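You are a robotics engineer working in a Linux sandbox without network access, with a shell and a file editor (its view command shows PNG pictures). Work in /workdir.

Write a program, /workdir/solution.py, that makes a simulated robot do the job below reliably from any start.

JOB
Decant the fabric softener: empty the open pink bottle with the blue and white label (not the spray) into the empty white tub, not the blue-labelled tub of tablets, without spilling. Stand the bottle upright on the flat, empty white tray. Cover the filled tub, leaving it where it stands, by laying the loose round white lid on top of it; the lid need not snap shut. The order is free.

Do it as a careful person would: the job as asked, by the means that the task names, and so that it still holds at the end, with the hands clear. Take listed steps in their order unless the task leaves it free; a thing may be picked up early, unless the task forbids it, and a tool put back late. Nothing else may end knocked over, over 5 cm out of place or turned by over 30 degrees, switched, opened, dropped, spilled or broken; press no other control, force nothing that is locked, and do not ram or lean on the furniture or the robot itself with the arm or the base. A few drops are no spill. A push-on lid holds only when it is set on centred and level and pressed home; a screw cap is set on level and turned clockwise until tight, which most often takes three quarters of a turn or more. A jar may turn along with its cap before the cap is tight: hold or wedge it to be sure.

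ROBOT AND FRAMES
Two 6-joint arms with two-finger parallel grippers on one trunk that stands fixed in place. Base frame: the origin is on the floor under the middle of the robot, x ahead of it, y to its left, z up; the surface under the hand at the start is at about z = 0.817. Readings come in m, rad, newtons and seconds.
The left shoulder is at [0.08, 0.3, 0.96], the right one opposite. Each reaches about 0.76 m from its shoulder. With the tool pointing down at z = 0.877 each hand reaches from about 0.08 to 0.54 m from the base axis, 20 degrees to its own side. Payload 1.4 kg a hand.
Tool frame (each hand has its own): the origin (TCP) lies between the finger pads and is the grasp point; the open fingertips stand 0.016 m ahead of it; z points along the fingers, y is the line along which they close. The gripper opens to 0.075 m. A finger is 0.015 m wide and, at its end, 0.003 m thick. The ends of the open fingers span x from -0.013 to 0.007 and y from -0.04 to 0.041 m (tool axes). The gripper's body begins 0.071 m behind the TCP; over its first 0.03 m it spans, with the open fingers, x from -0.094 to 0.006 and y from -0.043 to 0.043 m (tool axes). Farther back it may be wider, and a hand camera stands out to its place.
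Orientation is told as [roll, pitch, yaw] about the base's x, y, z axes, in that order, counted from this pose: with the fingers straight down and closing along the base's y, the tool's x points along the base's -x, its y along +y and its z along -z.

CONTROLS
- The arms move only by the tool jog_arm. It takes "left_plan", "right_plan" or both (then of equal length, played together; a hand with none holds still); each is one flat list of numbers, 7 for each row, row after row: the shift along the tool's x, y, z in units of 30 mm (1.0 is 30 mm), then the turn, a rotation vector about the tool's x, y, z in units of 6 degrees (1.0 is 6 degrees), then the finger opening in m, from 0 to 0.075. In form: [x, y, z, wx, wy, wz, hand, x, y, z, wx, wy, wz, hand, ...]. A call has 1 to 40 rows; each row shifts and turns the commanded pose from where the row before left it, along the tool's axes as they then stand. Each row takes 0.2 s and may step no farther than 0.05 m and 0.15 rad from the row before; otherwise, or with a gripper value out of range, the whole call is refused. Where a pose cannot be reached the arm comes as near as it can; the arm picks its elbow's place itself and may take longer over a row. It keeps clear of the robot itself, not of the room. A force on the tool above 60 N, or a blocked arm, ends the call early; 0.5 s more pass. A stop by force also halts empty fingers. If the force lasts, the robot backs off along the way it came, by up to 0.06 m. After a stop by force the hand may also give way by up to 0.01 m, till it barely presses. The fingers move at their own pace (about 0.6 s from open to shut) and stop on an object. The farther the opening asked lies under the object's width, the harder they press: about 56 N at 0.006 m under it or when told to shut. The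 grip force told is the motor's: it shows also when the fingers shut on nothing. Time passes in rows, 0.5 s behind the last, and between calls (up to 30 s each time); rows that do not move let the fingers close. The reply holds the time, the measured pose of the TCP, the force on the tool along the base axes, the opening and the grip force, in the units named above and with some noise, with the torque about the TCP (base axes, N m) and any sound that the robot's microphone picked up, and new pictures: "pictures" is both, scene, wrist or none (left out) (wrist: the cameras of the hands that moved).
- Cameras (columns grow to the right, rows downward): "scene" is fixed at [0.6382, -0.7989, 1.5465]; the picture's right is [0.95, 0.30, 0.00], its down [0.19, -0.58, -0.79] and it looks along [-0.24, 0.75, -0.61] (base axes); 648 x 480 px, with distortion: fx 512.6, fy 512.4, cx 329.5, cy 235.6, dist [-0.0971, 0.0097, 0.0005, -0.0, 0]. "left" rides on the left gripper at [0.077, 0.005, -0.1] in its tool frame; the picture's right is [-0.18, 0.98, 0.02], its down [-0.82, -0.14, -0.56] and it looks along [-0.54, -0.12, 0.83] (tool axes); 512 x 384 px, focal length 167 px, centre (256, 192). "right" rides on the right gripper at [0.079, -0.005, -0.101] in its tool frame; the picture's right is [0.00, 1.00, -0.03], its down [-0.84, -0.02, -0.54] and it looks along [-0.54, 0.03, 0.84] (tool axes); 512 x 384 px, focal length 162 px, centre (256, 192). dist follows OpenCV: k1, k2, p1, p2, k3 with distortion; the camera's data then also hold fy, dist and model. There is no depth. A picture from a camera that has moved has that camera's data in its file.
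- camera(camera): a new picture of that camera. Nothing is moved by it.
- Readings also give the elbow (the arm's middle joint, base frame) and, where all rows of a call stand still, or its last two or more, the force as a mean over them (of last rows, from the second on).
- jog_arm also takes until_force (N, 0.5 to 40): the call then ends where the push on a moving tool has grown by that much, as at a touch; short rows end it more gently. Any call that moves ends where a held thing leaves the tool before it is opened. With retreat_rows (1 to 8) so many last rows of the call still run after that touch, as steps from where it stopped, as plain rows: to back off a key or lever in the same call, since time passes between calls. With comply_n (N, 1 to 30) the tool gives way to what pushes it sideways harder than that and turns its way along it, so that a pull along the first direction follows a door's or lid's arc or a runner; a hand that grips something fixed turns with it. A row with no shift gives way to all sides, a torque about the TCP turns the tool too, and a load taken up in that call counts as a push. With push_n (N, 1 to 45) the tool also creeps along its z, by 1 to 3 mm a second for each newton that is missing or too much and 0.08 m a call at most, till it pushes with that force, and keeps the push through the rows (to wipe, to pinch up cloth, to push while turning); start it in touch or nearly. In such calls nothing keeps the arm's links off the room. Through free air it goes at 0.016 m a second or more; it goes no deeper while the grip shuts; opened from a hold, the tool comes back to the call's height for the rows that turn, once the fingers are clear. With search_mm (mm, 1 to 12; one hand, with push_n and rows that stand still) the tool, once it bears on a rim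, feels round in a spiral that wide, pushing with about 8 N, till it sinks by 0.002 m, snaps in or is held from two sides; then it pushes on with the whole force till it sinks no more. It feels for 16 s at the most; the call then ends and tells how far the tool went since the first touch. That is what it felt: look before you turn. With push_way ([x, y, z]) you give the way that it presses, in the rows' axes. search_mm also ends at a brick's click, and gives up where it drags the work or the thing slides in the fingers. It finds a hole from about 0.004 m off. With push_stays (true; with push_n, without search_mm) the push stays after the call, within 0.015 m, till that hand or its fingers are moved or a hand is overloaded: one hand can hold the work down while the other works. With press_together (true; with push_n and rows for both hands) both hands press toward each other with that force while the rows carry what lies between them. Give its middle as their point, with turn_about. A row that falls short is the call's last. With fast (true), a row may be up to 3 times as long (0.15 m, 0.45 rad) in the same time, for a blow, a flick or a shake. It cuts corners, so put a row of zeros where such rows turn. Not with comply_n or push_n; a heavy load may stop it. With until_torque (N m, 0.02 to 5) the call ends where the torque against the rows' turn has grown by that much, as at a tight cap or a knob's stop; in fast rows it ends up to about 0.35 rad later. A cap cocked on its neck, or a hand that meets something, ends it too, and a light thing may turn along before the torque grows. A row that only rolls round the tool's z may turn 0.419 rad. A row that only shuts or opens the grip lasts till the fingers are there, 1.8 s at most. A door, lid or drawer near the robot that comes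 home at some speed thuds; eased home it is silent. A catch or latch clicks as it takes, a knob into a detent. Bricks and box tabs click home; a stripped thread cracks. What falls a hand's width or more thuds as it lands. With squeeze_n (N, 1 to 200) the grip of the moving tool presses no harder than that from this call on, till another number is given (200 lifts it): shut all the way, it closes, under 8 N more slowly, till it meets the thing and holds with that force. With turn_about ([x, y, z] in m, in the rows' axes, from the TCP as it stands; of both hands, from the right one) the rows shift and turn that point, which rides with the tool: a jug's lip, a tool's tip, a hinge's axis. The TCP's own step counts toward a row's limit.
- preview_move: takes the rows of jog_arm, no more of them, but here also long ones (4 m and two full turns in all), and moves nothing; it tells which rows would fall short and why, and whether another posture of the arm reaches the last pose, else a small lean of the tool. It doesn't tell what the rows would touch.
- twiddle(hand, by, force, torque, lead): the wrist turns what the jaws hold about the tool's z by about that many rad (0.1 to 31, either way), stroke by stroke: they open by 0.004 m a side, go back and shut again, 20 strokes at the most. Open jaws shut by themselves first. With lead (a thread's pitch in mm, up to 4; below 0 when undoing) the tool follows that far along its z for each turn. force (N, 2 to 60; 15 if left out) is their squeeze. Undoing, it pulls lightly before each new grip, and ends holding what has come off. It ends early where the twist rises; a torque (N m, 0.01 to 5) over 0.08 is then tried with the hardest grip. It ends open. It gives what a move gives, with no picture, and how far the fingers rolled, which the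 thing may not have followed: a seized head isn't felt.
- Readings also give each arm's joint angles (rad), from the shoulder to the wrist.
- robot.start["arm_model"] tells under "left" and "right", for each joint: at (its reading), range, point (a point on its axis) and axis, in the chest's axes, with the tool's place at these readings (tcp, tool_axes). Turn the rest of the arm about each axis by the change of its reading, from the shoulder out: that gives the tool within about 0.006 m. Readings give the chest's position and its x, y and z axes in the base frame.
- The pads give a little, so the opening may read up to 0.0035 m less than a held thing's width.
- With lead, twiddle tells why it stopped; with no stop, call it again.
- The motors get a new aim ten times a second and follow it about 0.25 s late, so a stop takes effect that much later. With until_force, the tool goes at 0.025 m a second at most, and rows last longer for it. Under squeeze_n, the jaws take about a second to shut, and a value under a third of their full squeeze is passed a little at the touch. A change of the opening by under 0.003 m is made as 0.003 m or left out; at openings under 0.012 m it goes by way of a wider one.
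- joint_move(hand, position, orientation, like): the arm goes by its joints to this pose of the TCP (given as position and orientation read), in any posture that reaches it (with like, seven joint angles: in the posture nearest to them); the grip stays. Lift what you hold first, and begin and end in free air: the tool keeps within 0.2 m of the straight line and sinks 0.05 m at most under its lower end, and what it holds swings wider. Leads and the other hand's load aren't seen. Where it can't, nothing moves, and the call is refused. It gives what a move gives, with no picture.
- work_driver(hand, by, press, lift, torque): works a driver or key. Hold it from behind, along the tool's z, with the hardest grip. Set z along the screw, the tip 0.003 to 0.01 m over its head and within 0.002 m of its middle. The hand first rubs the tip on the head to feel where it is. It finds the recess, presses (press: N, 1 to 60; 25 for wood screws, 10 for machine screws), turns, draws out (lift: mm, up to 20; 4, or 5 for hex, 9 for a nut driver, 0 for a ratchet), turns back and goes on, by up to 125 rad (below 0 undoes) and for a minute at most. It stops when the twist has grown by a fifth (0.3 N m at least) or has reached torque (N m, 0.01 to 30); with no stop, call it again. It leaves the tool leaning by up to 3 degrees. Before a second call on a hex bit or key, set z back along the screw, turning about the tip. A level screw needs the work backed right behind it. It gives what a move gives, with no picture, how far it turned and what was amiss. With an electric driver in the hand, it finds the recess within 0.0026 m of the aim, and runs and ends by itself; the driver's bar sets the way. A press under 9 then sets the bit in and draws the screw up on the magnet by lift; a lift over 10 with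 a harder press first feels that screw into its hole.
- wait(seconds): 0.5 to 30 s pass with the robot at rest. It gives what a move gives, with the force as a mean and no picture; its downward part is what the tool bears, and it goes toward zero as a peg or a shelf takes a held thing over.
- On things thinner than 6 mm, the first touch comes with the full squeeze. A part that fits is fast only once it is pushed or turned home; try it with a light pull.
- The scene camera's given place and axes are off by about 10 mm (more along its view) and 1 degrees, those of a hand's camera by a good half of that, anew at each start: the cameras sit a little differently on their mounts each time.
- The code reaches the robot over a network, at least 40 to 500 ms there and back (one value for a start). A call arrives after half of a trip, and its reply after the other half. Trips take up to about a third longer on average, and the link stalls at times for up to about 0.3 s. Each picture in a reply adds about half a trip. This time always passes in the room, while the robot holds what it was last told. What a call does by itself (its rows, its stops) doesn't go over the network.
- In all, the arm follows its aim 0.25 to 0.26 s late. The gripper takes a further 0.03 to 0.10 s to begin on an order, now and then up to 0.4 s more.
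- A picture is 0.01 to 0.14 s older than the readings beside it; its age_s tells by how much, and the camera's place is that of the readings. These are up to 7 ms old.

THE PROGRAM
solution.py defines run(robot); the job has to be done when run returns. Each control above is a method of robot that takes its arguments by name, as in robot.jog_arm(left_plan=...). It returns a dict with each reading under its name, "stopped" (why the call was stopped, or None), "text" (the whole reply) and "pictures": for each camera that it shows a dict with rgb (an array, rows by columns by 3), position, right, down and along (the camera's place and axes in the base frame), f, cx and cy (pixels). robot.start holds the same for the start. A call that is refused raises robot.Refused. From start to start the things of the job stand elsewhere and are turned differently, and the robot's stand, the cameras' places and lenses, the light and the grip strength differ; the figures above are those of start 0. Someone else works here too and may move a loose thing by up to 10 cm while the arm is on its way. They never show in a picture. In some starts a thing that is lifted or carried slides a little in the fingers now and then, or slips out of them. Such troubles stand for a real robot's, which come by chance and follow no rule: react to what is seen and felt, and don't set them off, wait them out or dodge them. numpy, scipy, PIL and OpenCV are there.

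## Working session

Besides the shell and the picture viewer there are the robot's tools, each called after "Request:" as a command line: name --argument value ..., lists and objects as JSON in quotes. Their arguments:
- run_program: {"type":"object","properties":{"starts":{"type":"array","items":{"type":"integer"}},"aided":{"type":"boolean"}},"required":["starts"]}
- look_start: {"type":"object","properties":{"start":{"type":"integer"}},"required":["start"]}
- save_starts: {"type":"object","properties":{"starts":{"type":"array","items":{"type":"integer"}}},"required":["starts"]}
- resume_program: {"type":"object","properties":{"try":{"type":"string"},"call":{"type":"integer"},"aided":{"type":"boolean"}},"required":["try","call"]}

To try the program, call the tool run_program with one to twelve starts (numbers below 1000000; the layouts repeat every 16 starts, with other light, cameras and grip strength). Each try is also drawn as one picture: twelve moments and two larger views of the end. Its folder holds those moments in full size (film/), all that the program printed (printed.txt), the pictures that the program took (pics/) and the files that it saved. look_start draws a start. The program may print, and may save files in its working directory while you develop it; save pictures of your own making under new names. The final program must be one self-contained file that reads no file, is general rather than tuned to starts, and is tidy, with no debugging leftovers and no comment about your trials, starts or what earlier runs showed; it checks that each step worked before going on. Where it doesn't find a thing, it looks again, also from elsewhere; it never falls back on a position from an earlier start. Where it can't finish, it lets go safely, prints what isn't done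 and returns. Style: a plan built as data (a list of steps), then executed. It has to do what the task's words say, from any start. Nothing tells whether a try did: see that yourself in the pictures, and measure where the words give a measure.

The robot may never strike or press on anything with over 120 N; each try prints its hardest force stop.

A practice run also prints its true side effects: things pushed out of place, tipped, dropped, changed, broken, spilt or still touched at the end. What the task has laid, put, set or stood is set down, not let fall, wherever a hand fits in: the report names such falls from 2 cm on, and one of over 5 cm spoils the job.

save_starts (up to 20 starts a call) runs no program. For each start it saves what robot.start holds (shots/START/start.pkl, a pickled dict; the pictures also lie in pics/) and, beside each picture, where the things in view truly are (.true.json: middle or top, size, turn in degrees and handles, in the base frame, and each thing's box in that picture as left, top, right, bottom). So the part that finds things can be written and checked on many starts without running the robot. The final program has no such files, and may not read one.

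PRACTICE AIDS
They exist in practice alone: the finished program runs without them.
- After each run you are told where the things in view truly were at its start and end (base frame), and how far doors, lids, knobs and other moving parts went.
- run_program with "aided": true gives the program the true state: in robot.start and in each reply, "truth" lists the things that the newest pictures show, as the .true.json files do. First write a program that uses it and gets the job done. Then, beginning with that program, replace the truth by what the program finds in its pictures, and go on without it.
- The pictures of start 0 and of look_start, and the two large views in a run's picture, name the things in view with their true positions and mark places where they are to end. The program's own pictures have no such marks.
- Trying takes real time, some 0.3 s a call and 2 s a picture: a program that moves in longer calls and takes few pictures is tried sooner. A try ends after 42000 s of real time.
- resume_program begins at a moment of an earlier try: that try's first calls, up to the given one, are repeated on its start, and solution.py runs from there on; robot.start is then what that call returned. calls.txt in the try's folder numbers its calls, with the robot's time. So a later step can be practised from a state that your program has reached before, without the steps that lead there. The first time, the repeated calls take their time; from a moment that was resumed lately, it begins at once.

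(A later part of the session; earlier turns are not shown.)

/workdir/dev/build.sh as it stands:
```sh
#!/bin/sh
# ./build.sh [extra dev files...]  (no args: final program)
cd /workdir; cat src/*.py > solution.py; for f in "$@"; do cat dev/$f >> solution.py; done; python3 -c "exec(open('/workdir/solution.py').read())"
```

Request:
run_program --starts '[148,149,150,151,152,153,154,155]'

```text
start 148: the program ran to its end; ended at 304 s after 201 calls; force stops 0; side effects: none; picture: runs/025_start148/film.png
truly, at the start (base frame, m): pink softener bottle middle [0.662, 0.149, 0.917], turned 107.0 degrees; soap paste tub middle [0.533, -0.047, 0.872], turned -165.0 degrees; enamel soap tray middle [0.538, 0.395, 0.831], turned -57.0 degrees; lid middle [0.525, -0.258, 0.828], turned -175.0 degrees; jaw of peg tray one middle [0.74, 0.31, 0.832], turned to -0.0 degrees (shut 0.0, open 17.0); red clothes peg middle [0.75, 0.309, 0.832], turned -87.0 degrees; jaw of peg tray two middle [0.748, 0.22, 0.832], turned to -0.0 degrees (shut 0.0, open 17.0); beige clothes peg middle [0.757, 0.22, 0.832], turned -82.0 degrees; jaw of peg tray three middle [0.771, 0.313, 0.832], turned to -0.0 degrees (shut 0.0, open 17.0); green clothes peg middle [0.78, 0.312, 0.832], turned -84.0 degrees; jaw of peg tray four middle [0.779, 0.223, 0.832], turned to -0.0 degrees (shut 0.0, open 17.0); yellow clothes peg middle [0.788, 0.222, 0.832], turned -86.0 degrees; peg tray middle [0.794, 0.268, 0.84], turned -85.0 degrees; jaw of peg tray five middle [0.801, 0.315, 0.832], turned to -0.0 degrees (shut 0.0, open 17.0); red clothes peg middle [0.81, 0.315, 0.832], turned -81.0 degrees; jaw of peg tray six middle [0.808, 0.226, 0.832], turned to -0.0 degrees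 (shut 0.0, open 17.0)
truly, at the end (base frame, m): pink softener bottle middle [0.541, 0.394, 0.921], turned 132.0 degrees; soap paste tub middle [0.532, -0.047, 0.872], turned -166.0 degrees; enamel soap tray middle [0.538, 0.395, 0.831], turned -57.0 degrees; lid middle [0.534, -0.045, 0.924], turned -158.0 degrees
truly, parts that move: jaw of peg tray one turns from 0 (shut) to 17 (open) degrees: -0 at the start, -0 to -0 on the way, -0 at the end; jaw of peg tray two turns from 0 (shut) to 17 (open) degrees: -0 at the start, -0 to -0 on the way, -0 at the end; jaw of peg tray three turns from 0 (shut) to 17 (open) degrees: -0 at the start, -0 to -0 on the way, -0 at the end; jaw of peg tray four turns from 0 (shut) to 17 (open) degrees: -0 at the start, -0 to -0 on the way, -0 at the end; jaw of peg tray five turns from 0 (shut) to 17 (open) degrees: -0 at the start, -0 to -0 on the way, -0 at the end; jaw of peg tray six turns from 0 (shut) to 17 (open) degrees: -0 at the start, -0 to -0 on the way, -0 at the end; jaw of peg tray eight turns from 0 (shut) to 17 (open) degrees: -0 at the start, -0 to -0 on the way, -0 at the end; jaw of peg tray seven turns from 0 (shut) to 17 (open) degrees: -0 at the start, -0 to -0 on the way, -0 at the end
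Done.

start 149: the program ran to its end; ended at 385 s after 224 calls; force stops 0; side effects: none; picture: runs/025_start149/film.png
truly, at the start (base frame, m): pink softener bottle middle [0.57, 0.011, 0.915], turned -156.0 degrees; soap paste tub middle [0.595, -0.219, 0.87], turned 153.0 degrees; enamel soap tray middle [0.607, 0.207, 0.829], turned -20.0 degrees; lid middle [0.464, -0.379, 0.826], turned 176.0 degrees; scrub brush middle [0.744, -0.251, 0.84], turned -63.0 degrees; jaw of peg tray one middle [0.766, 0.149, 0.831], turned to -0.0 degrees (shut 0.0, open 17.0); red clothes peg middle [0.775, 0.146, 0.831], turned -97.0 degrees; tablet drawer middle [0.686, 0.472, 0.651], slid to 0.0 (shut 0.0, open 0.368); jaw of peg tray three middle [0.796, 0.147, 0.831], turned to -0.0 degrees (shut 0.0, open 17.0); jaw of peg tray two middle [0.759, 0.059, 0.831], turned to -0.0 degrees (shut 0.0, open 17.0); green clothes peg middle [0.805, 0.144, 0.831], turned -94.0 degrees; beige clothes peg middle [0.769, 0.056, 0.831], turned -92.0 degrees; blue soap bar middle [0.781, -0.082, 0.836], turned -101.0 degrees
truly, at the end (base frame, m): pink softener bottle middle [0.608, 0.204, 0.919], turned -144.0 degrees; soap paste tub middle [0.594, -0.219, 0.87], turned 152.0 degrees; enamel soap tray middle [0.607, 0.207, 0.829], turned -20.0 degrees; lid middle [0.594, -0.219, 0.919], turned -165.0 degrees
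truly, parts that move: jaw of peg tray one turns from 0 (shut) to 17 (open) degrees: -0 at the start, -0 to -0 on the way, -0 at the end; tablet drawer slides from 0 (shut) to 368 (open) mm: 0 at the start, 0 to 0 on the way, 0 at the end; jaw of peg tray three turns from 0 (shut) to 17 (open) degrees: -0 at the start, -0 to -0 on the way, -0 at the end; jaw of peg tray two turns from 0 (shut) to 17 (open) degrees: -0 at the start, -0 to -0 on the way, -0 at the end; jaw of peg tray four turns from 0 (shut) to 17 (open) degrees: -0 at the start, -0 to -0 on the way, -0 at the end; jaw of peg tray six turns from 0 (shut) to 17 (open) degrees: -0 at the start, -0 to -0 on the way, -0 at the end; dial scale pan slides from -2 (shut) to 26 (open) mm: 0 at the start, 0 to 0 on the way, 0 at the end; jaw of peg tray five turns from 0 (shut) to 17 (open) degrees: -0 at the start, -0 to -0 on the way, -0 at the end
Done.

start 150: the program ran to its end; ended at 286 s after 204 calls; force stops 0; side effects: none; picture: runs/025_start150/film.png
truly, at the start (base frame, m): pink softener bottle middle [0.656, 0.155, 0.908], turned -89.0 degrees; soap paste tub middle [0.573, -0.022, 0.862], turned 163.0 degrees; enamel soap tray middle [0.552, 0.406, 0.822], turned -172.0 degrees; lid middle [0.515, -0.263, 0.818], turned -175.0 degrees; jaw of peg tray one middle [0.735, 0.304, 0.823], turned to -0.0 degrees (shut 0.0, open 17.0); red clothes peg middle [0.744, 0.303, 0.823], turned -89.0 degrees; jaw of peg tray two middle [0.742, 0.214, 0.823], turned to -0.0 degrees (shut 0.0, open 17.0); beige clothes peg middle [0.751, 0.213, 0.823], turned -84.0 degrees; jaw of peg tray three middle [0.764, 0.307, 0.823], turned to -0.0 degrees (shut 0.0, open 17.0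); green clothes peg middle [0.774, 0.305, 0.823], turned -86.0 degrees; jaw of peg tray four middle [0.772, 0.217, 0.823], turned to -0.0 degrees (shut 0.0, open 17.0); peg tray middle [0.787, 0.261, 0.831], turned -85.0 degrees; yellow clothes peg middle [0.781, 0.215, 0.823], turned -88.0 degrees; jaw of peg tray five middle [0.794, 0.309, 0.823], turned to -0.0 degrees (shut 0.0, open 17.0); red clothes peg middle [0.804, 0.308, 0.823], turned -83.0 degrees; jaw of peg tray six middle [0.802, 0.219, 0.823], turned to -0.0 degrees (shut 0.0, open 17.0)
truly, at the end (base frame, m): pink softener bottle middle [0.549, 0.406, 0.912], turned -63.0 degrees; soap paste tub middle [0.561, -0.025, 0.862], turned 164.0 degrees; enamel soap tray middle [0.552, 0.406, 0.822], turned -172.0 degrees; lid middle [0.562, -0.024, 0.914], turned -161.0 degrees
truly, parts that move: jaw of peg tray one turns from 0 (shut) to 17 (open) degrees: -0 at the start, -0 to -0 on the way, -0 at the end; jaw of peg tray two turns from 0 (shut) to 17 (open) degrees: -0 at the start, -0 to -0 on the way, -0 at the end; jaw of peg tray three turns from 0 (shut) to 17 (open) degrees: -0 at the start, -0 to -0 on the way, -0 at the end; jaw of peg tray four turns from 0 (shut) to 17 (open) degrees: -0 at the start, -0 to -0 on the way, -0 at the end; jaw of peg tray five turns from 0 (shut) to 17 (open) degrees: -0 at the start, -0 to -0 on the way, -0 at the end; jaw of peg tray six turns from 0 (shut) to 17 (open) degrees: -0 at the start, -0 to -0 on the way, -0 at the end; jaw of peg tray eight turns from 0 (shut) to 17 (open) degrees: -0 at the start, -0 to -0 on the way, -0 at the end; jaw of peg tray seven turns from 0 (shut) to 17 (open) degrees: -0 at the start, -0 to -0 on the way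, -0 at the end
Done.

start 151: the program ran to its end; ended at 308 s after 208 calls; force stops 0; side effects: none; picture: runs/025_start151/film.png
truly, at the start (base frame, m): pink softener bottle middle [0.509, 0.081, 0.908], turned -67.0 degrees; soap paste tub middle [0.573, -0.097, 0.862], turned 92.0 degrees; enamel soap tray middle [0.54, 0.242, 0.822], turned -161.0 degrees; lid middle [0.523, -0.269, 0.819], turned -176.0 degrees; jaw of peg tray one middle [0.753, 0.293, 0.823], turned to -0.0 degrees (shut 0.0, open 17.0); red clothes peg middle [0.763, 0.291, 0.823], turned -90.0 degrees; jaw of peg tray two middle [0.759, 0.203, 0.823], turned to -0.0 degrees (shut 0.0, open 17.0); beige clothes peg middle [0.768, 0.202, 0.823], turned -85.0 degrees; jaw of peg tray three middle [0.783, 0.295, 0.823], turned to -0.0 degrees (shut 0.0, open 17.0); green clothes peg middle [0.792, 0.294, 0.823], turned -87.0 degrees; jaw of peg tray four middle [0.789, 0.205, 0.823], turned to -0.0 degrees (shut 0.0, open 17.0); peg tray middle [0.805, 0.249, 0.831], turned -86.0 degrees; blue soap bar middle [0.736, 0.065, 0.829], turned -93.0 degrees; yellow clothes peg middle [0.798, 0.203, 0.823], turned -89.0 degrees; jaw of peg tray five middle [0.813, 0.297, 0.823], turned to -0.0 degrees (shut 0.0, open 17.0); red clothes peg middle [0.822, 0.296, 0.823], turned -84.0 degrees
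truly, at the end (base frame, m): pink softener bottle middle [0.542, 0.243, 0.912], turned -49.0 degrees; soap paste tub middle [0.573, -0.097, 0.862], turned 92.0 degrees; enamel soap tray middle [0.54, 0.242, 0.822], turned -161.0 degrees; lid middle [0.572, -0.097, 0.911], turned -162.0 degrees
truly, parts that move: jaw of peg tray one turns from 0 (shut) to 17 (open) degrees: -0 at the start, -0 to -0 on the way, -0 at the end; jaw of peg tray two turns from 0 (shut) to 17 (open) degrees: -0 at the start, -0 to -0 on the way, -0 at the end; jaw of peg tray three turns from 0 (shut) to 17 (open) degrees: -0 at the start, -0 to -0 on the way, -0 at the end; jaw of peg tray four turns from 0 (shut) to 17 (open) degrees: -0 at the start, -0 to -0 on the way, -0 at the end; jaw of peg tray five turns from 0 (shut) to 17 (open) degrees: -0 at the start, -0 to -0 on the way, -0 at the end; jaw of peg tray six turns from 0 (shut) to 17 (open) degrees: -0 at the start, -0 to -0 on the way, -0 at the end; jaw of peg tray eight turns from 0 (shut) to 17 (open) degrees: -0 at the start, -0 to -0 on the way, -0 at the end; right counter door turns from 0 (shut) to 105 (open) degrees: 0 at the start, 0 to 0 on the way, 0 at the end
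Done.

start 152: the program ran to its end; ended at 278 s after 198 calls; force stops 0; side effects: none; picture: runs/025_start152/film.png
truly, at the start (base frame, m): pink softener bottle middle [0.495, 0.091, 0.923], turned 168.0 degrees; soap paste tub middle [0.516, -0.044, 0.878], turned 0.0 degrees; enamel soap tray middle [0.554, 0.287, 0.837], turned 137.0 degrees; lid middle [0.478, -0.287, 0.834], turned 176.0 degrees; jaw of peg tray one middle [0.777, 0.242, 0.838], turned to -0.0 degrees (shut 0.0, open 17.0); scrub brush middle [0.757, -0.158, 0.848], turned -141.0 degrees; red clothes peg middle [0.786, 0.239, 0.838], turned -96.0 degrees; jaw of peg tray two middle [0.771, 0.152, 0.838], turned to -0.0 degrees (shut 0.0, open 17.0); beige clothes peg middle [0.78, 0.15, 0.838], turned -91.0 degrees; jaw of peg tray three middle [0.806, 0.24, 0.838], turned to -0.0 degrees (shut 0.0, open 17.0); green clothes peg middle [0.815, 0.238, 0.838], turned -92.0 degrees; jaw of peg tray four middle [0.801, 0.15, 0.838], turned to -0.0 degrees (shut 0.0, open 17.0); wad of soap ends middle [0.779, -0.508, 0.851], turned -94.0 degrees; peg tray middle [0.822, 0.192, 0.846], turned -94.0 degrees; yellow clothes peg middle [0.81, 0.147, 0.838], turned -96.0 degrees; jaw of peg tray five middle [0.836, 0.238, 0.838], turned to -0.0 degrees (shut 0.0, open 17.0)
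truly, at the end (base frame, m): pink softener bottle middle [0.557, 0.287, 0.927], turned -168.0 degrees; soap paste tub middle [0.515, -0.045, 0.878], turned 0.0 degrees; enamel soap tray middle [0.554, 0.287, 0.837], turned 137.0 degrees; lid middle [0.514, -0.045, 0.928], turned -157.0 degrees
truly, parts that move: jaw of peg tray one turns from 0 (shut) to 17 (open) degrees: -0 at the start, -0 to -0 on the way, -0 at the end; jaw of peg tray two turns from 0 (shut) to 17 (open) degrees: -0 at the start, -0 to -0 on the way, -0 at the end; jaw of peg tray three turns from 0 (shut) to 17 (open) degrees: -0 at the start, -0 to -0 on the way, -0 at the end; jaw of peg tray four turns from 0 (shut) to 17 (open) degrees: -0 at the start, -0 to -0 on the way, -0 at the end; jaw of peg tray five turns from 0 (shut) to 17 (open) degrees: -0 at the start, -0 to -0 on the way, -0 at the end; jaw of peg tray six turns from 0 (shut) to 17 (open) degrees: -0 at the start, -0 to -0 on the way, -0 at the end; right counter door turns from 0 (shut) to 105 (open) degrees: 0 at the start, 0 to 0 on the way, 0 at the end
Done.

start 153: the program ran to its end; ended at 309 s after 198 calls; force stops 0; side effects: none; picture: runs/025_start153/film.png
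truly, at the start (base frame, m): pink softener bottle middle [0.546, 0.134, 0.914], turned 166.0 degrees; soap paste tub middle [0.563, -0.004, 0.869], turned -1.0 degrees; enamel soap tray middle [0.542, 0.263, 0.828], turned -180.0 degrees; lid middle [0.512, -0.272, 0.825], turned -178.0 degrees; jaw of peg tray one middle [0.757, 0.283, 0.829], turned to -0.0 degrees (shut 0.0, open 17.0); red clothes peg middle [0.766, 0.281, 0.829], turned -91.0 degrees; scrub brush middle [0.717, -0.11, 0.839], turned -52.0 degrees; jaw of peg tray two middle [0.76, 0.193, 0.829], turned to -0.0 degrees (shut 0.0, open 17.0); beige clothes peg middle [0.769, 0.192, 0.829], turned -85.0 degrees; jaw of peg tray three middle [0.789, 0.284, 0.829], turned to -0.0 degrees (shut 0.0, open 17.0); green clothes peg middle [0.798, 0.283, 0.829], turned -88.0 degrees; jaw of peg tray four middle [0.792, 0.195, 0.829], turned to -0.0 degrees (shut 0.0, open 17.0); peg tray middle [0.809, 0.238, 0.838], turned -88.0 degrees; yellow clothes peg middle [0.801, 0.193, 0.829], turned -90.0 degrees; jaw of peg tray five middle [0.819, 0.285, 0.829], turned to -0.0 degrees (shut 0.0, open 17.0); blue soap bar middle [0.745, 0.051, 0.835], turned -34.0 degrees
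truly, at the end (base frame, m): pink softener bottle middle [0.546, 0.261, 0.918], turned 180.0 degrees; soap paste tub middle [0.562, -0.005, 0.869], turned -2.0 degrees; enamel soap tray middle [0.542, 0.263, 0.828], turned -180.0 degrees; lid middle [0.562, -0.005, 0.918], turned -156.0 degrees
truly, parts that move: jaw of peg tray one turns from 0 (shut) to 17 (open) degrees: -0 at the start, -0 to -0 on the way, -0 at the end; jaw of peg tray two turns from 0 (shut) to 17 (open) degrees: -0 at the start, -0 to -0 on the way, -0 at the end; jaw of peg tray three turns from 0 (shut) to 17 (open) degrees: -0 at the start, -0 to -0 on the way, -0 at the end; jaw of peg tray four turns from 0 (shut) to 17 (open) degrees: -0 at the start, -0 to -0 on the way, -0 at the end; jaw of peg tray five turns from 0 (shut) to 17 (open) degrees: -0 at the start, -0 to -0 on the way, -0 at the end; jaw of peg tray six turns from 0 (shut) to 17 (open) degrees: -0 at the start, -0 to -0 on the way, -0 at the end; right counter door turns from 0 (shut) to 105 (open) degrees: 0 at the start, 0 to 0 on the way, 0 at the end
Done.

start 154: the program ran to its end; ended at 329 s after 235 calls; force stops 0; side effects: none; picture: runs/025_start154/film.png
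truly, at the start (base frame, m): pink softener bottle middle [0.702, -0.044, 0.917], turned -87.0 degrees; soap paste tub middle [0.589, -0.207, 0.872], turned -170.0 degrees; enamel soap tray middle [0.659, 0.175, 0.831], turned -11.0 degrees; lid middle [0.494, -0.386, 0.828], turned 174.0 degrees; scrub brush middle [0.771, -0.307, 0.842], turned -72.0 degrees; tablet drawer middle [0.741, 0.458, 0.652], slid to 0.0 (shut 0.0, open 0.368); jaw of peg tray one middle [0.812, 0.133, 0.832], turned to -0.0 degrees (shut 0.0, open 17.0)
truly, at the end (base frame, m): pink softener bottle middle [0.659, 0.172, 0.921], turned -55.0 degrees; soap paste tub middle [0.586, -0.207, 0.872], turned -170.0 degrees; enamel soap tray middle [0.659, 0.175, 0.831], turned -11.0 degrees; lid middle [0.587, -0.207, 0.92], turned -166.0 degrees
truly, parts that move: tablet drawer slides from 0 (shut) to 368 (open) mm: 0 at the start, 0 to 0 on the way, 0 at the end; jaw of peg tray one turns from 0 (shut) to 17 (open) degrees: -0 at the start, -0 to -0 on the way, -0 at the end; jaw of peg tray two turns from 0 (shut) to 17 (open) degrees: -0 at the start, -0 to -0 on the way, -0 at the end; jaw of peg tray four turns from 0 (shut) to 17 (open) degrees: -0 at the start, -0 to -0 on the way, -0 at the end; jaw of peg tray six turns from 0 (shut) to 17 (open) degrees: -0 at the start, -0 to -0 on the way, -0 at the end; jaw of peg tray eight turns from 0 (shut) to 17 (open) degrees: -0 at the start, -0 to -0 on the way, -0 at the end; jaw of peg tray three turns from 0 (shut) to 17 (open) degrees: -0 at the start, -0 to -0 on the way, -0 at the end; jaw of peg tray five turns from 0 (shut) to 17 (open) degrees: -0 at the start, -0 to -0 on the way, -0 at the end
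Done.

start 155: the program ran to its end; ended at 287 s after 216 calls; force stops 0; side effects: none; picture: runs/025_start155/film.png
truly, at the start (base frame, m): pink softener bottle middle [0.703, 0.053, 0.923], turned -71.0 degrees; soap paste tub middle [0.596, -0.123, 0.877], turned -9.0 degrees; enamel soap tray middle [0.591, 0.259, 0.837], turned -116.0 degrees; lid middle [0.517, -0.278, 0.833], turned 178.0 degrees; jaw of peg tray one middle [0.799, 0.261, 0.838], turned to -0.0 degrees (shut 0.0, open 17.0); red clothes peg middle [0.809, 0.258, 0.838], turned -95.0 degrees; jaw of peg tray two middle [0.796, 0.17, 0.838], turned to -0.0 degrees (shut 0.0, open 17.0); beige clothes peg middle [0.806, 0.168, 0.838], turned -90.0 degrees; jaw of peg tray three middle [0.829, 0.26, 0.838], turned to -0.0 degrees (shut 0.0, open 17.0); green clothes peg middle [0.839, 0.257, 0.838], turned -92.0 degrees
truly, at the end (base frame, m): pink softener bottle middle [0.592, 0.259, 0.927], turned -54.0 degrees; soap paste tub middle [0.595, -0.124, 0.877], turned -10.0 degrees; enamel soap tray middle [0.591, 0.259, 0.837], turned -116.0 degrees; lid middle [0.594, -0.124, 0.928], turned -170.0 degrees
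truly, parts that move: jaw of peg tray one turns from 0 (shut) to 17 (open) degrees: -0 at the start, -0 to -0 on the way, -0 at the end; jaw of peg tray two turns from 0 (shut) to 17 (open) degrees: -0 at the start, -0 to -0 on the way, -0 at the end; jaw of peg tray three turns from 0 (shut) to 17 (open) degrees: -0 at the start, -0 to -0 on the way, -0 at the end; jaw of peg tray four turns from 0 (shut) to 17 (open) degrees: -0 at the start, -0 to -0 on the way, -0 at the end; jaw of peg tray six turns from 0 (shut) to 17 (open) degrees: -0 at the start, -0 to -0 on the way, -0 at the end; jaw of peg tray eight turns from 0 (shut) to 17 (open) degrees: -0 at the start, -0 to -0 on the way, -0 at the end; jaw of peg tray five turns from 0 (shut) to 17 (open) degrees: -0 at the start, -0 to -0 on the way, -0 at the end; right counter door turns from 0 (shut) to 105 (open) degrees: 0 at the start, 0 to 0 on the way, 0 at the end
Done.
```

```bash
cd /workdir; for r in runs/025_*; do echo "$r: $(grep -c SETBACK $r/trace.txt) setbacks; $(grep pink $r/trace.txt | awk '{printf "%s ",$6} END{print "lightened",$8}')"; done; tail -3 solution.py | cut -c1-120; ls src
```

```text
runs/025_start148: 0 setbacks; 0.00 0.00 0.00 0.00 0.00 0.00 0.00 0.00 lightened 2.6
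runs/025_start149: 0 setbacks; 0.00 0.00 0.00 0.00 0.00 0.00 0.00 0.00 lightened 2.6
runs/025_start150: 0 setbacks; 0.00 0.00 0.00 0.00 0.00 0.00 0.00 0.00 lightened 2.5
runs/025_start151: 0 setbacks; 0.00 0.00 0.00 0.00 0.00 0.00 0.00 0.00 lightened 2.8
runs/025_start152: 0 setbacks; 0.00 0.00 0.00 0.00 0.00 0.00 0.00 0.00 lightened 2.0
runs/025_start153: 0 setbacks; 0.00 0.00 0.00 0.00 0.00 0.00 0.00 0.00 lightened 2.9
runs/025_start154: 0 setbacks; 0.00 0.00 0.00 0.00 0.00 0.00 0.00 0.00 lightened 2.3
runs/025_start155: 0 setbacks; 0.00 0.00 0.00 0.00 0.00 0.00 0.00 0.00 lightened 3.1
    except Exception: _S.p(_tb.format_exc()); print(_tb.format_exc()[-600:])
    finally:
        _S.p('cpu',round(_tm.process_time()-t0)); _pk.dump(_S.log,open('log.pkl','wb')); _pk.dump(_F,open('fits.pkl','wb
a_head.py
b_arm.py
c_shapes.py
d_view.py
e_find.py
f_belief.py
g_motion.py
h_bench.py
i_moves.py
j_bottle.py
k_lid.py
l_plan.py
```

View /workdir/runs/025_start150/film.png

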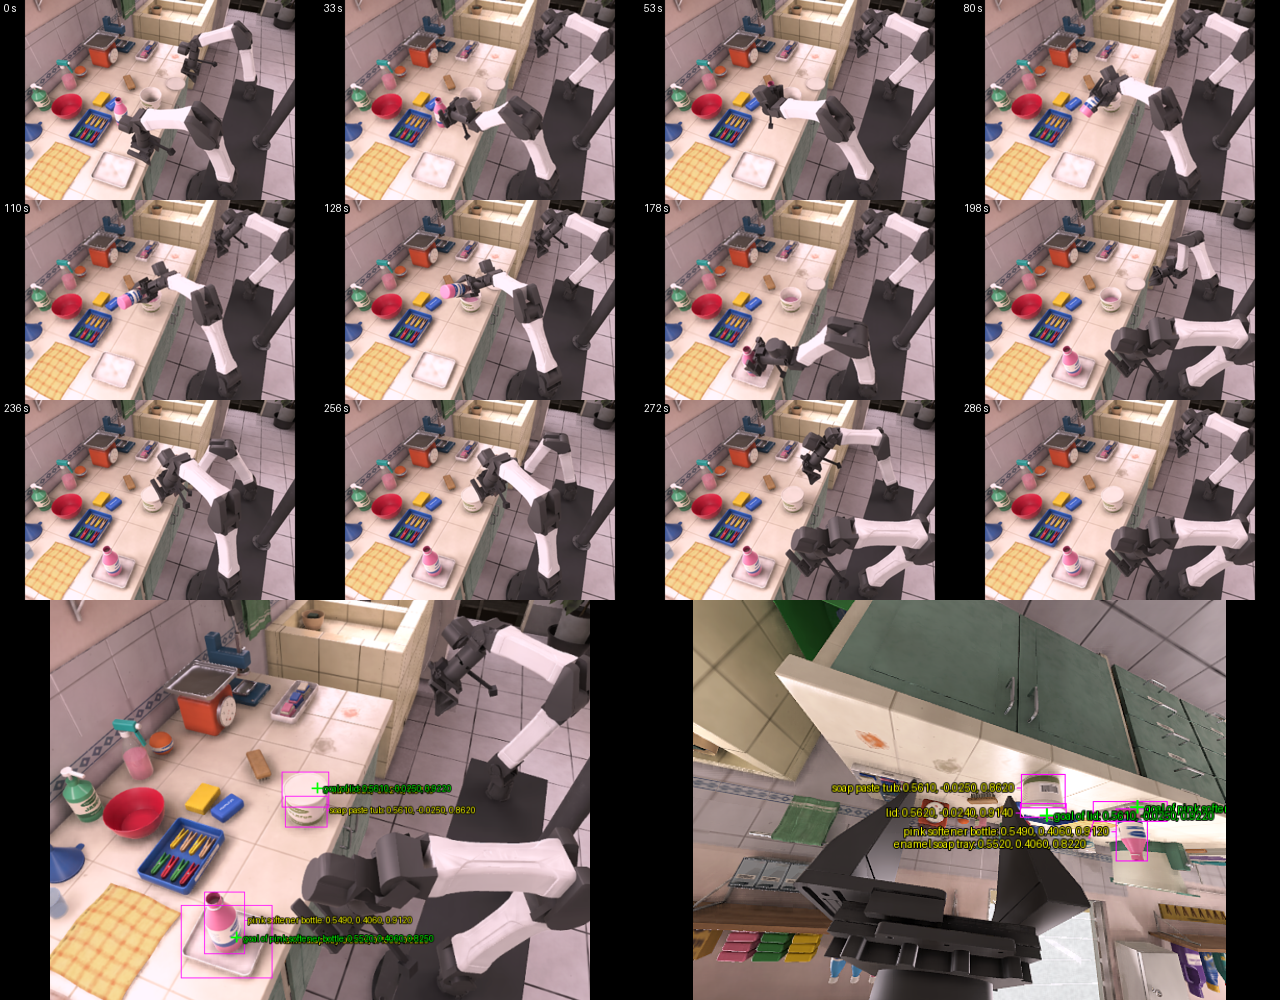

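```bash
cd /workdir; dev/build.sh; wc -l solution.py; awk 'length>120' solution.py; grep -n -i "open(\|pickle\|truth\|spy\|_S\.\|print(" solution.py; grep -n "#" solution.py | grep -v -- "-----"; python3 -m pyflakes solution.py 2>&1 | head; cp solution.py final_ctx6.py; md5sum solution.py
```

```text
1792 solution.py
1772:        print("Setback:", setback)
1789:            print("Not done:", "; ".join(step.aim for step in PLAN[index:]))
1792:    print("Done.")
200:# How red, green and blue change across an edge, going outward or upward.
207:# Colours, as tests on the logarithms of red, green and blue, less the counter's, that all reach 1 on that colour.
320:# The outline of a finger as its camera sees it: x, y beyond the pad, z in the tool's frame.
python3.13: No module named pyflakes
f3d269cb0b1c7abd80e8dd8be9cb0c12  solution.py
```

Request:
run_program --starts '[156,157,158,159,160,161,162,163]'

```text
start 156: the program ran to its end; ended at 288 s after 240 calls; force stops 0; side effects: none; picture: runs/026_start156/film.png
truly, at the start (base frame, m): pink softener bottle middle [0.614, 0.079, 0.904], turned 101.0 degrees; soap paste tub middle [0.569, -0.06, 0.859], turned 61.0 degrees; enamel soap tray middle [0.625, 0.298, 0.818], turned -83.0 degrees; lid middle [0.472, -0.315, 0.815], turned 173.0 degrees; jaw of peg tray one middle [0.798, 0.197, 0.82], turned to -0.0 degrees (shut 0.0, open 17.0); scrub brush middle [0.803, -0.177, 0.829], turned -136.0 degrees; red clothes peg middle [0.807, 0.193, 0.82], turned -99.0 degrees; jaw of peg tray two middle [0.787, 0.107, 0.82], turned to -0.0 degrees (shut 0.0, open 17.0); wad of soap ends middle [0.761, -0.553, 0.832], turned -97.0 degrees; beige clothes peg middle [0.796, 0.104, 0.82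], turned -94.0 degrees
truly, at the end (base frame, m): pink softener bottle middle [0.628, 0.299, 0.909], turned 133.0 degrees; soap paste tub middle [0.566, -0.061, 0.859], turned 59.0 degrees; enamel soap tray middle [0.625, 0.298, 0.818], turned -83.0 degrees; lid middle [0.566, -0.061, 0.908], turned -159.0 degrees
truly, parts that move: jaw of peg tray one turns from 0 (shut) to 17 (open) degrees: -0 at the start, -0 to -0 on the way, -0 at the end; jaw of peg tray two turns from 0 (shut) to 17 (open) degrees: -0 at the start, -0 to -0 on the way, -0 at the end; jaw of peg tray four turns from 0 (shut) to 17 (open) degrees: -0 at the start, -0 to -0 on the way, -0 at the end; jaw of peg tray three turns from 0 (shut) to 17 (open) degrees: -0 at the start, -0 to -0 on the way, -0 at the end; jaw of peg tray six turns from 0 (shut) to 17 (open) degrees: -0 at the start, -0 to -0 on the way, -0 at the end; jaw of peg tray eight turns from 0 (shut) to 17 (open) degrees: -0 at the start, -0 to -0 on the way, -0 at the end; jaw of peg tray five turns from 0 (shut) to 17 (open) degrees: -0 at the start, -0 to -0 on the way, -0 at the end; jaw of peg tray seven turns from 0 (shut) to 17 (open) degrees: -0 at the start, -0 to -0 on the way, -0 at the end
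Setback: the left arm stopped short (stopped in row 6 (left hand): the held thing left the tool; the commanded pose is now the measured one)
Done.

start 157: the program ran to its end; ended at 305 s after 254 calls; force stops 0; side effects: none; picture: runs/026_start157/film.png
truly, at the start (base frame, m): pink softener bottle middle [0.534, 0.109, 0.908], turned 85.0 degrees; soap paste tub middle [0.59, -0.146, 0.863], turned -63.0 degrees; enamel soap tray middle [0.552, 0.286, 0.822], turned -112.0 degrees; lid middle [0.509, -0.332, 0.819], turned -178.0 degrees; scrub brush middle [0.726, -0.178, 0.833], turned -68.0 degrees; jaw of peg tray one middle [0.758, 0.222, 0.823], turned to -0.0 degrees (shut 0.0, open 17.0); red clothes peg middle [0.767, 0.22, 0.823], turned -92.0 degrees; jaw of peg tray three middle [0.787, 0.223, 0.823], turned to -0.0 degrees (shut 0.0, open 17.0); jaw of peg tray two middle [0.76, 0.132, 0.823], turned to -0.0 degrees (shut 0.0, open 17.0); green clothes peg middle [0.797, 0.221, 0.823], turned -89.0 degrees; beige clothes peg middle [0.77, 0.131, 0.823], turned -87.0 degrees; tablet drawer middle [0.646, 0.536, 0.643], slid to 0.0 (shut 0.0, open 0.368); jaw of peg tray four middle [0.79, 0.133, 0.823], turned to -0.0 degrees (shut 0.0, open 17.0); jaw of peg tray five middle [0.817, 0.224, 0.823], turned to -0.0 degrees (shut 0.0, open 17.0); blue soap bar middle [0.753, -0.054, 0.829], turned -57.0 degrees; peg tray middle [0.808, 0.177, 0.832], turned -88.0 degrees
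truly, at the end (base frame, m): pink softener bottle middle [0.553, 0.286, 0.912], turned 109.0 degrees; soap paste tub middle [0.59, -0.146, 0.863], turned -63.0 degrees; enamel soap tray middle [0.552, 0.286, 0.822], turned -112.0 degrees; lid middle [0.59, -0.146, 0.912], turned -153.0 degrees
truly, parts that move: jaw of peg tray one turns from 0 (shut) to 17 (open) degrees: -0 at the start, -0 to -0 on the way, -0 at the end; jaw of peg tray three turns from 0 (shut) to 17 (open) degrees: -0 at the start, -0 to -0 on the way, -0 at the end; jaw of peg tray two turns from 0 (shut) to 17 (open) degrees: -0 at the start, -0 to -0 on the way, -0 at the end; tablet drawer slides from 0 (shut) to 368 (open) mm: 0 at the start, 0 to 0 on the way, 0 at the end; jaw of peg tray four turns from 0 (shut) to 17 (open) degrees: -0 at the start, -0 to -0 on the way, -0 at the end; jaw of peg tray five turns from 0 (shut) to 17 (open) degrees: -0 at the start, -0 to -0 on the way, -0 at the end; jaw of peg tray six turns from 0 (shut) to 17 (open) degrees: -0 at the start, -0 to -0 on the way, -0 at the end; jaw of peg tray seven turns from 0 (shut) to 17 (open) degrees: -0 at the start, -0 to -0 on the way, -0 at the end
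Setback: the bottle has slid in the fingers
Done.

start 158: the program ran to its end; ended at 861 s after 624 calls; force stops 0; side effects: none; picture: runs/026_start158/film.png
truly, at the start (base frame, m): pink softener bottle middle [0.592, 0.048, 0.923], turned 49.0 degrees; soap paste tub middle [0.549, -0.187, 0.877], turned -5.0 degrees; enamel soap tray middle [0.653, 0.21, 0.837], turned 9.0 degrees; lid middle [0.496, -0.363, 0.834], turned 175.0 degrees; scrub brush middle [0.738, -0.22, 0.848], turned -153.0 degrees; blue soap bar middle [0.736, -0.053, 0.844], turned -123.0 degrees; jaw of peg tray one middle [0.811, 0.157, 0.838], turned to -0.0 degrees (shut 0.0, open 17.0); red clothes peg middle [0.82, 0.154, 0.838], turned -99.0 degrees; tablet drawer middle [0.739, 0.482, 0.658], slid to 0.0 (shut 0.0, open 0.368)
truly, at the end (base frame, m): pink softener bottle middle [0.654, 0.208, 0.927], turned 67.0 degrees; soap paste tub middle [0.547, -0.187, 0.877], turned -5.0 degrees; enamel soap tray middle [0.653, 0.21, 0.837], turned 9.0 degrees; lid middle [0.547, -0.187, 0.926], turned -163.0 degrees
truly, parts that move: jaw of peg tray one turns from 0 (shut) to 17 (open) degrees: -0 at the start, -0 to -0 on the way, -0 at the end; tablet drawer slides from 0 (shut) to 368 (open) mm: 0 at the start, 0 to 0 on the way, 0 at the end; jaw of peg tray two turns from 0 (shut) to 17 (open) degrees: -0 at the start, -0 to -0 on the way, -0 at the end; jaw of peg tray four turns from 0 (shut) to 17 (open) degrees: -0 at the start, -0 to -0 on the way, -0 at the end; jaw of peg tray three turns from 0 (shut) to 17 (open) degrees: -0 at the start, -0 to -0 on the way, -0 at the end; jaw of peg tray six turns from 0 (shut) to 17 (open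) degrees: -0 at the start, -0 to -0 on the way, -0 at the end; jaw of peg tray eight turns from 0 (shut) to 17 (open) degrees: -0 at the start, -0 to -0 on the way, -0 at the end; jaw of peg tray five turns from 0 (shut) to 17 (open) degrees: -0 at the start, -0 to -0 on the way, -0 at the end
Setback: the hand cannot tip the bottle further as it now holds it
Setback: the hand cannot tip the bottle further as it now holds it
Setback: the hand cannot tip the bottle further as it now holds it
Setback: the hand cannot tip the bottle further as it now holds it
Setback: the hand cannot tip the bottle further as it now holds it
Done.

start 159: the program ran to its end; ended at 271 s after 228 calls; force stops 0; side effects: none; picture: runs/026_start159/film.png
truly, at the start (base frame, m): pink softener bottle middle [0.599, 0.111, 0.919], turned -152.0 degrees; soap paste tub middle [0.528, -0.024, 0.874], turned -166.0 degrees; enamel soap tray middle [0.538, 0.405, 0.833], turned -41.0 degrees; lid middle [0.53, -0.217, 0.83], turned -174.0 degrees; jaw of peg tray one middle [0.737, 0.353, 0.834], turned to -0.0 degrees (shut 0.0, open 17.0); jaw of peg tray two middle [0.746, 0.263, 0.834], turned to -0.0 degrees (shut 0.0, open 17.0); red clothes peg middle [0.746, 0.352, 0.834], turned -87.0 degrees; beige clothes peg middle [0.755, 0.263, 0.834], turned -82.0 degrees; jaw of peg tray three middle [0.769, 0.356, 0.834], turned to -0.0 degrees (shut 0.0, open 17.0); jaw of peg tray four middle [0.778, 0.267, 0.834], turned to -0.0 degrees (shut 0.0, open 17.0); green clothes peg middle [0.778, 0.355, 0.834], turned -84.0 degrees; yellow clothes peg middle [0.787, 0.266, 0.834], turned -86.0 degrees; peg tray middle [0.792, 0.312, 0.843], turned -84.0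 degrees; jaw of peg tray five middle [0.798, 0.359, 0.834], turned to -0.0 degrees (shut 0.0, open 17.0); jaw of peg tray six middle [0.808, 0.27, 0.834], turned to -0.0 degrees (shut 0.0, open 17.0); red clothes peg middle [0.807, 0.359, 0.834], turned -81.0 degrees
truly, at the end (base frame, m): pink softener bottle middle [0.536, 0.406, 0.923], turned -123.0 degrees; soap paste tub middle [0.526, -0.024, 0.874], turned -167.0 degrees; enamel soap tray middle [0.538, 0.405, 0.833], turned -41.0 degrees; lid middle [0.526, -0.024, 0.923], turned -147.0 degrees
truly, parts that move: jaw of peg tray one turns from 0 (shut) to 17 (open) degrees: -0 at the start, -0 to -0 on the way, -0 at the end; jaw of peg tray two turns from 0 (shut) to 17 (open) degrees: -0 at the start, -0 to -0 on the way, -0 at the end; jaw of peg tray three turns from 0 (shut) to 17 (open) degrees: -0 at the start, -0 to -0 on the way, -0 at the end; jaw of peg tray four turns from 0 (shut) to 17 (open) degrees: -0 at the start, -0 to -0 on the way, -0 at the end; jaw of peg tray five turns from 0 (shut) to 17 (open) degrees: -0 at the start, -0 to -0 on the way, -0 at the end; jaw of peg tray six turns from 0 (shut) to 17 (open) degrees: -0 at the start, -0 to -0 on the way, -0 at the end; jaw of peg tray seven turns from 0 (shut) to 17 (open) degrees: -0 at the start, -0 to -0 on the way, -0 at the end; right counter door turns from 0 (shut) to 105 (open) degrees: 0 at the start, 0 to 0 on the way, 0 at the end
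Setback: the bottle has slid in the fingers
Done.

start 160: the program ran to its end; ended at 256 s after 199 calls; force stops 0; side effects: none; picture: runs/026_start160/film.png
truly, at the start (base frame, m): pink softener bottle middle [0.628, 0.057, 0.911], turned 9.0 degrees; soap paste tub middle [0.509, -0.071, 0.866], turned 144.0 degrees; enamel soap tray middle [0.615, 0.24, 0.825], turned 156.0 degrees; lid middle [0.465, -0.332, 0.822], turned 175.0 degrees; scrub brush middle [0.701, -0.168, 0.836], turned -150.0 degrees; jaw of peg tray one middle [0.774, 0.192, 0.826], turned to -0.0 degrees (shut 0.0, open 17.0); red clothes peg middle [0.783, 0.188, 0.826], turned -98.0 degrees; jaw of peg tray two middle [0.766, 0.101, 0.826], turned to -0.0 degrees (shut 0.0, open 17.0); jaw of peg tray three middle [0.804, 0.189, 0.826], turned to -0.0 degrees (shut 0.0, open 17.0); beige clothes peg middle [0.776, 0.099, 0.826], turned -93.0 degrees; green clothes peg middle [0.813, 0.186, 0.826], turned -95.0 degrees; tablet drawer middle [0.698, 0.516, 0.646], slid to 0.0 (shut 0.0, open 0.368)
truly, at the end (base frame, m): pink softener bottle middle [0.617, 0.239, 0.915], turned 26.0 degrees; soap paste tub middle [0.508, -0.071, 0.866], turned 143.0 degrees; enamel soap tray middle [0.615, 0.24, 0.825], turned 156.0 degrees; lid middle [0.508, -0.071, 0.914], turned -158.0 degrees
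truly, parts that move: jaw of peg tray one turns from 0 (shut) to 17 (open) degrees: -0 at the start, -0 to -0 on the way, -0 at the end; jaw of peg tray two turns from 0 (shut) to 17 (open) degrees: -0 at the start, -0 to -0 on the way, -0 at the end; jaw of peg tray three turns from 0 (shut) to 17 (open) degrees: -0 at the start, -0 to -0 on the way, -0 at the end; tablet drawer slides from 0 (shut) to 368 (open) mm: 0 at the start, 0 to 0 on the way, 0 at the end; jaw of peg tray four turns from 0 (shut) to 17 (open) degrees: -0 at the start, -0 to -0 on the way, -0 at the end; jaw of peg tray six turns from 0 (shut) to 17 (open) degrees: -0 at the start, -0 to -0 on the way, -0 at the end; jaw of peg tray five turns from 0 (shut) to 17 (open) degrees: -0 at the start, -0 to -0 on the way, -0 at the end; jaw of peg tray seven turns from 0 (shut) to 17 (open) degrees: -0 at the start, -0 to -0 on the way, -0 at the end
Done.

start 161: the program ran to its end; ended at 325 s after 300 calls; force stops 0; side effects: none; picture: runs/026_start161/film.png
truly, at the start (base frame, m): pink softener bottle middle [0.556, 0.148, 0.904], turned 100.0 degrees; soap paste tub middle [0.628, -0.097, 0.859], turned -146.0 degrees; enamel soap tray middle [0.648, 0.295, 0.818], turned 155.0 degrees; lid middle [0.516, -0.284, 0.815], turned 177.0 degrees; jaw of peg tray one middle [0.812, 0.247, 0.819], turned to -0.0 degrees (shut 0.0, open 17.0); red clothes peg middle [0.82, 0.244, 0.819], turned -97.0 degrees; jaw of peg tray two middle [0.806, 0.157, 0.819], turned to -0.0 degrees (shut 0.0, open 17.0); scrub brush middle [0.823, -0.18, 0.829], turned -89.0 degrees; beige clothes peg middle [0.815, 0.154, 0.819], turned -91.0 degrees
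truly, at the end (base frame, m): pink softener bottle middle [0.644, 0.294, 0.908], turned 107.0 degrees; soap paste tub middle [0.626, -0.098, 0.859], turned -147.0 degrees; enamel soap tray middle [0.648, 0.295, 0.818], turned 155.0 degrees; lid middle [0.626, -0.098, 0.912], turned -159.0 degrees
truly, parts that move: jaw of peg tray one turns from 0 (shut) to 17 (open) degrees: -0 at the start, -0 to -0 on the way, -0 at the end; jaw of peg tray two turns from 0 (shut) to 17 (open) degrees: -0 at the start, -0 to -0 on the way, -0 at the end; jaw of peg tray four turns from 0 (shut) to 17 (open) degrees: -0 at the start, -0 to -0 on the way, -0 at the end; jaw of peg tray three turns from 0 (shut) to 17 (open) degrees: -0 at the start, -0 to -0 on the way, -0 at the end; jaw of peg tray six turns from 0 (shut) to 17 (open) degrees: -0 at the start, -0 to -0 on the way, -0 at the end; jaw of peg tray eight turns from 0 (shut) to 17 (open) degrees: -0 at the start, -0 to -0 on the way, -0 at the end; jaw of peg tray five turns from 0 (shut) to 17 (open) degrees: -0 at the start, -0 to -0 on the way, -0 at the end; jaw of peg tray seven turns from 0 (shut) to 17 (open) degrees: -0 at the start, -0 to -0 on the way, -0 at the end
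Setback: the hand cannot tip the bottle further as it now holds it
Done.

start 162: the program ran to its end; ended at 253 s after 202 calls; force stops 0; side effects: none; picture: runs/026_start162/film.png
truly, at the start (base frame, m): pink softener bottle middle [0.675, 0.109, 0.921], turned 180.0 degrees; soap paste tub middle [0.634, -0.05, 0.875], turned -138.0 degrees; enamel soap tray middle [0.556, 0.273, 0.835], turned -169.0 degrees; lid middle [0.48, -0.302, 0.831], turned 176.0 degrees; scrub brush middle [0.728, -0.17, 0.846], turned -58.0 degrees; jaw of peg tray one middle [0.785, 0.224, 0.836], turned to -0.0 degrees (shut 0.0, open 17.0); red clothes peg middle [0.794, 0.221, 0.836], turned -98.0 degrees; jaw of peg tray two middle [0.778, 0.134, 0.836], turned to -0.0 degrees (shut 0.0, open 17.0); beige clothes peg middle [0.787, 0.132, 0.836], turned -93.0 degrees; jaw of peg tray three middle [0.815, 0.222, 0.836], turned to -0.0 degrees (shut 0.0, open 17.0); green clothes peg middle [0.823, 0.219, 0.836], turned -95.0 degrees; jaw of peg tray four middle [0.808, 0.132, 0.836], turned to -0.0 degrees (shut 0.0, open 17.0)
truly, at the end (base frame, m): pink softener bottle middle [0.562, 0.273, 0.925], turned -167.0 degrees; soap paste tub middle [0.624, -0.051, 0.875], turned -138.0 degrees; enamel soap tray middle [0.556, 0.273, 0.835], turned -169.0 degrees; lid middle [0.624, -0.051, 0.924], turned -164.0 degrees
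truly, parts that move: jaw of peg tray one turns from 0 (shut) to 17 (open) degrees: -0 at the start, -0 to -0 on the way, -0 at the end; jaw of peg tray two turns from 0 (shut) to 17 (open) degrees: -0 at the start, -0 to -0 on the way, -0 at the end; jaw of peg tray three turns from 0 (shut) to 17 (open) degrees: -0 at the start, -0 to -0 on the way, -0 at the end; jaw of peg tray four turns from 0 (shut) to 17 (open) degrees: -0 at the start, -0 to -0 on the way, -0 at the end; jaw of peg tray six turns from 0 (shut) to 17 (open) degrees: -0 at the start, -0 to -0 on the way, -0 at the end; jaw of peg tray eight turns from 0 (shut) to 17 (open) degrees: -0 at the start, -0 to -0 on the way, -0 at the end; jaw of peg tray five turns from 0 (shut) to 17 (open) degrees: -0 at the start, -0 to -0 on the way, -0 at the end; right counter door turns from 0 (shut) to 105 (open) degrees: 0 at the start, 0 to 0 on the way, 0 at the end
Done.

start 163: the program ran to its end; ended at 250 s after 204 calls; force stops 0; side effects: none; picture: runs/026_start163/film.png
truly, at the start (base frame, m): pink softener bottle middle [0.552, 0.135, 0.915], turned -122.0 degrees; soap paste tub middle [0.544, -0.01, 0.869], turned 29.0 degrees; enamel soap tray middle [0.525, 0.335, 0.829], turned 25.0 degrees; lid middle [0.529, -0.213, 0.825], turned -173.0 degrees; jaw of peg tray one middle [0.727, 0.361, 0.83], turned to -0.0 degrees (shut 0.0, open 17.0); jaw of peg tray two middle [0.739, 0.271, 0.83], turned to -0.0 degrees (shut 0.0, open 17.0); red clothes peg middle [0.737, 0.359, 0.83], turned -86.0 degrees; beige clothes peg middle [0.749, 0.271, 0.83], turned -81.0 degrees; jaw of peg tray three middle [0.757, 0.364, 0.83], turned to -0.0 degrees (shut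 0.0, open 17.0); jaw of peg tray four middle [0.768, 0.275, 0.83], turned to -0.0 degrees (shut 0.0, open 17.0); green clothes peg middle [0.767, 0.363, 0.83], turned -82.0 degrees; yellow clothes peg middle [0.778, 0.274, 0.83], turned -84.0 degrees; peg tray middle [0.783, 0.32, 0.838], turned -83.0 degrees; jaw of peg tray five middle [0.788, 0.367, 0.83], turned to -0.0 degrees (shut 0.0, open 17.0); blue soap bar middle [0.759, 0.129, 0.836], turned -81.0 degrees; jaw of peg tray six middle [0.798, 0.278, 0.83], turned to -0.0 degrees (shut 0.0, open 17.0)
truly, at the end (base frame, m): pink softener bottle middle [0.529, 0.337, 0.919], turned -101.0 degrees; soap paste tub middle [0.544, -0.01, 0.869], turned 29.0 degrees; enamel soap tray middle [0.525, 0.335, 0.829], turned 25.0 degrees; lid middle [0.544, -0.011, 0.918], turned -153.0 degrees
truly, parts that move: jaw of peg tray one turns from 0 (shut) to 17 (open) degrees: -0 at the start, -0 to -0 on the way, -0 at the end; jaw of peg tray two turns from 0 (shut) to 17 (open) degrees: -0 at the start, -0 to -0 on the way, -0 at the end; jaw of peg tray three turns from 0 (shut) to 17 (open) degrees: -0 at the start, -0 to -0 on the way, -0 at the end; jaw of peg tray four turns from 0 (shut) to 17 (open) degrees: -0 at the start, -0 to -0 on the way, -0 at the end; jaw of peg tray five turns from 0 (shut) to 17 (open) degrees: -0 at the start, -0 to -0 on the way, -0 at the end; jaw of peg tray six turns from 0 (shut) to 17 (open) degrees: -0 at the start, -0 to -0 on the way, -0 at the end; jaw of peg tray eight turns from 0 (shut) to 17 (open) degrees: -0 at the start, -0 to -0 on the way, -0 at the end; right counter door turns from 0 (shut) to 105 (open) degrees: 0 at the start, 0 to 0 on the way,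 0 at the end
Done.
```

```bash
cd /workdir; dev/build.sh spy.py; cat dev/spy.py | cut -c1-220
```

```text
# ======== development tracing
import pickle as _pk, time as _tm, traceback as _tb, functools as _ft
_NM={'bottle':'pink softener bottle','tub':'soap paste tub','tray':'enamel soap tray','lid':'lid'}
class _Spy:
    def __init__(s,r): s.r=r; s.start=r.start; s.Refused=r.Refused; s.log=[('start',{},r.start,None)]; s.T={}; s.bench=None; s.out=open('trace.txt','w'); s.t=0; s.see(r.start)
    def see(s,r):
        for x in r.get('truth') or []: s.T[x['name']]=x
        s.t=r.get('time',s.t)
    def __getattr__(s,n):
        def f(**k):
            b=s.bench; r=getattr(s.r,n)(**k); s.see(r); s.log.append((n,k,r,None))
            for l in r['text'].split('\n'):
                if n!='camera' and l and not l.startswith(('left','right','chest','time')): s.p('   !!',l[:160])
            return r
        return f
    def p(s,*a): print('%3d %5.1f'%(len(s.log)-1,s.t),*a,file=s.out,flush=True)
    def err(s,th):
        b=s.bench
        if th not in b.standing and not b.holder(th): return ''
        P=b.pose(th); c=P.apply([th.height/2*UP])[0]; t=s.T.get(_NM[th.name])
        return '%s tilt %.1f'%(np.round(c,3),P.tilt()/DEG)+(' err %s ttilt %s'%(np.round((c-t['centre'])*1000),t.get('tilt')) if t else '')
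_S=None
def _wrap(o,n,post):
    f=o[n] if isinstance(o,dict) else getattr(o,n)
    @_ft.wraps(f)
    def g(*a,**k):
        r=f(*a,**k); post(r,*a); return r
    o.__setitem__(n,g) if isinstance(o,dict) else setattr(o,n,g)
_N=[]; _F=[]
def _note(r,b,th,v,f): _N.append('%s%.2f/%.1f%s'%(v.arm.name[0] if v.arm else 's',f.support,f.shown,'' if r else 'X')); _F.append((v.index,v.arm.name if v.arm else 'scene',th.name,v.pose.place,v.pose.axes,f.pose.place,f.
def _pop(): x=' '.join(dict.fromkeys(_N)); _N.clear(); return x
_wrap(Bench,'note',_note)
_wrap(Bench,'view',lambda r,b,*a:(setattr(r,'index',len(_S.log)-1),setattr(_S,'bench',b)))
_wrap(Bench,'locate',lambda r,b,th,*a:_S.p('locate',th.name,r,_pop(),_S.err(th)))
_wrap(Bench,'check_hold',lambda r,b,arm,*a:_S.p('hold',r,_pop(),_S.err(arm.held),'tcp in thing',np.round(arm.hold().inverse().place*1000),np.round(arm.hold().axes[:,2],2),'op',arm.read('opening')))
_wrap(Arm,'settle',lambda r,arm,*a:_S.p('settle',arm.name,'%.1f'%(r*1000),'w %.1f'%arm.felt_weight(),'room %.2f'%joint_room(arm.joints())))
_wrap(Arm,'fingers',lambda r,arm,*a:_S.p('fingers',arm.name,r,np.round(arm.tool().place,3),'az %.0f pitch %.0f'%(bearing(arm.tool().axes[:,2])/DEG,-np.arcsin(arm.tool().axes[2,2])/DEG),arm.read('grip_force')))
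_wrap(Arm,'bear',lambda r,arm,*a:_S.p('bear',a,np.round(arm.tool().place,3),arm.held and _S.err(arm.held)))
_wrap(Bench,'pink_share',lambda r,b,t,v:_S.p('pink',t.name,v.arm and v.arm.name,'%.2f'%r,'lightened %.1f'%(np.mean(b.bottle_weights[:8])-np.mean(b.bottle_weights[-3:]))))
_wrap(globals(),'ease_lid',lambda r,*a:_S.p('EASED'))
_wrap(globals(),'push_lid_home',lambda r,*a:_S.p('PUSHED'))
_wrap(Setback,'__init__',lambda r,e,*a:_S.p('SETBACK',*a))
def _step(f):
    def g(b):
        _S.p('>>',f.__name__); r=f(b)
        if r is not None: _S.p('<<',f.__name__,r)
        return r
    return g
_W={s.action:_step(s.action) for s in PLAN}; PLAN=[Step(s.aim,_W[s.action],_step(s.check),_W[s.again_from],s.attempts) for s in PLAN]; RECOVERY=[_step(f) for f in RECOVERY]
_run=run
def run(robot):
    global _S
    _S=_Spy(robot); t0=_tm.process_time()
    try: _run(_S)
    except Exception: _S.p(_tb.format_exc()); print(_tb.format_exc()[-600:])
    finally:
        _S.p('cpu',round(_tm.process_time()-t0)); _pk.dump(_S.log,open('log.pkl','wb')); _pk.dump(_F,open('fits.pkl','wb'))
```

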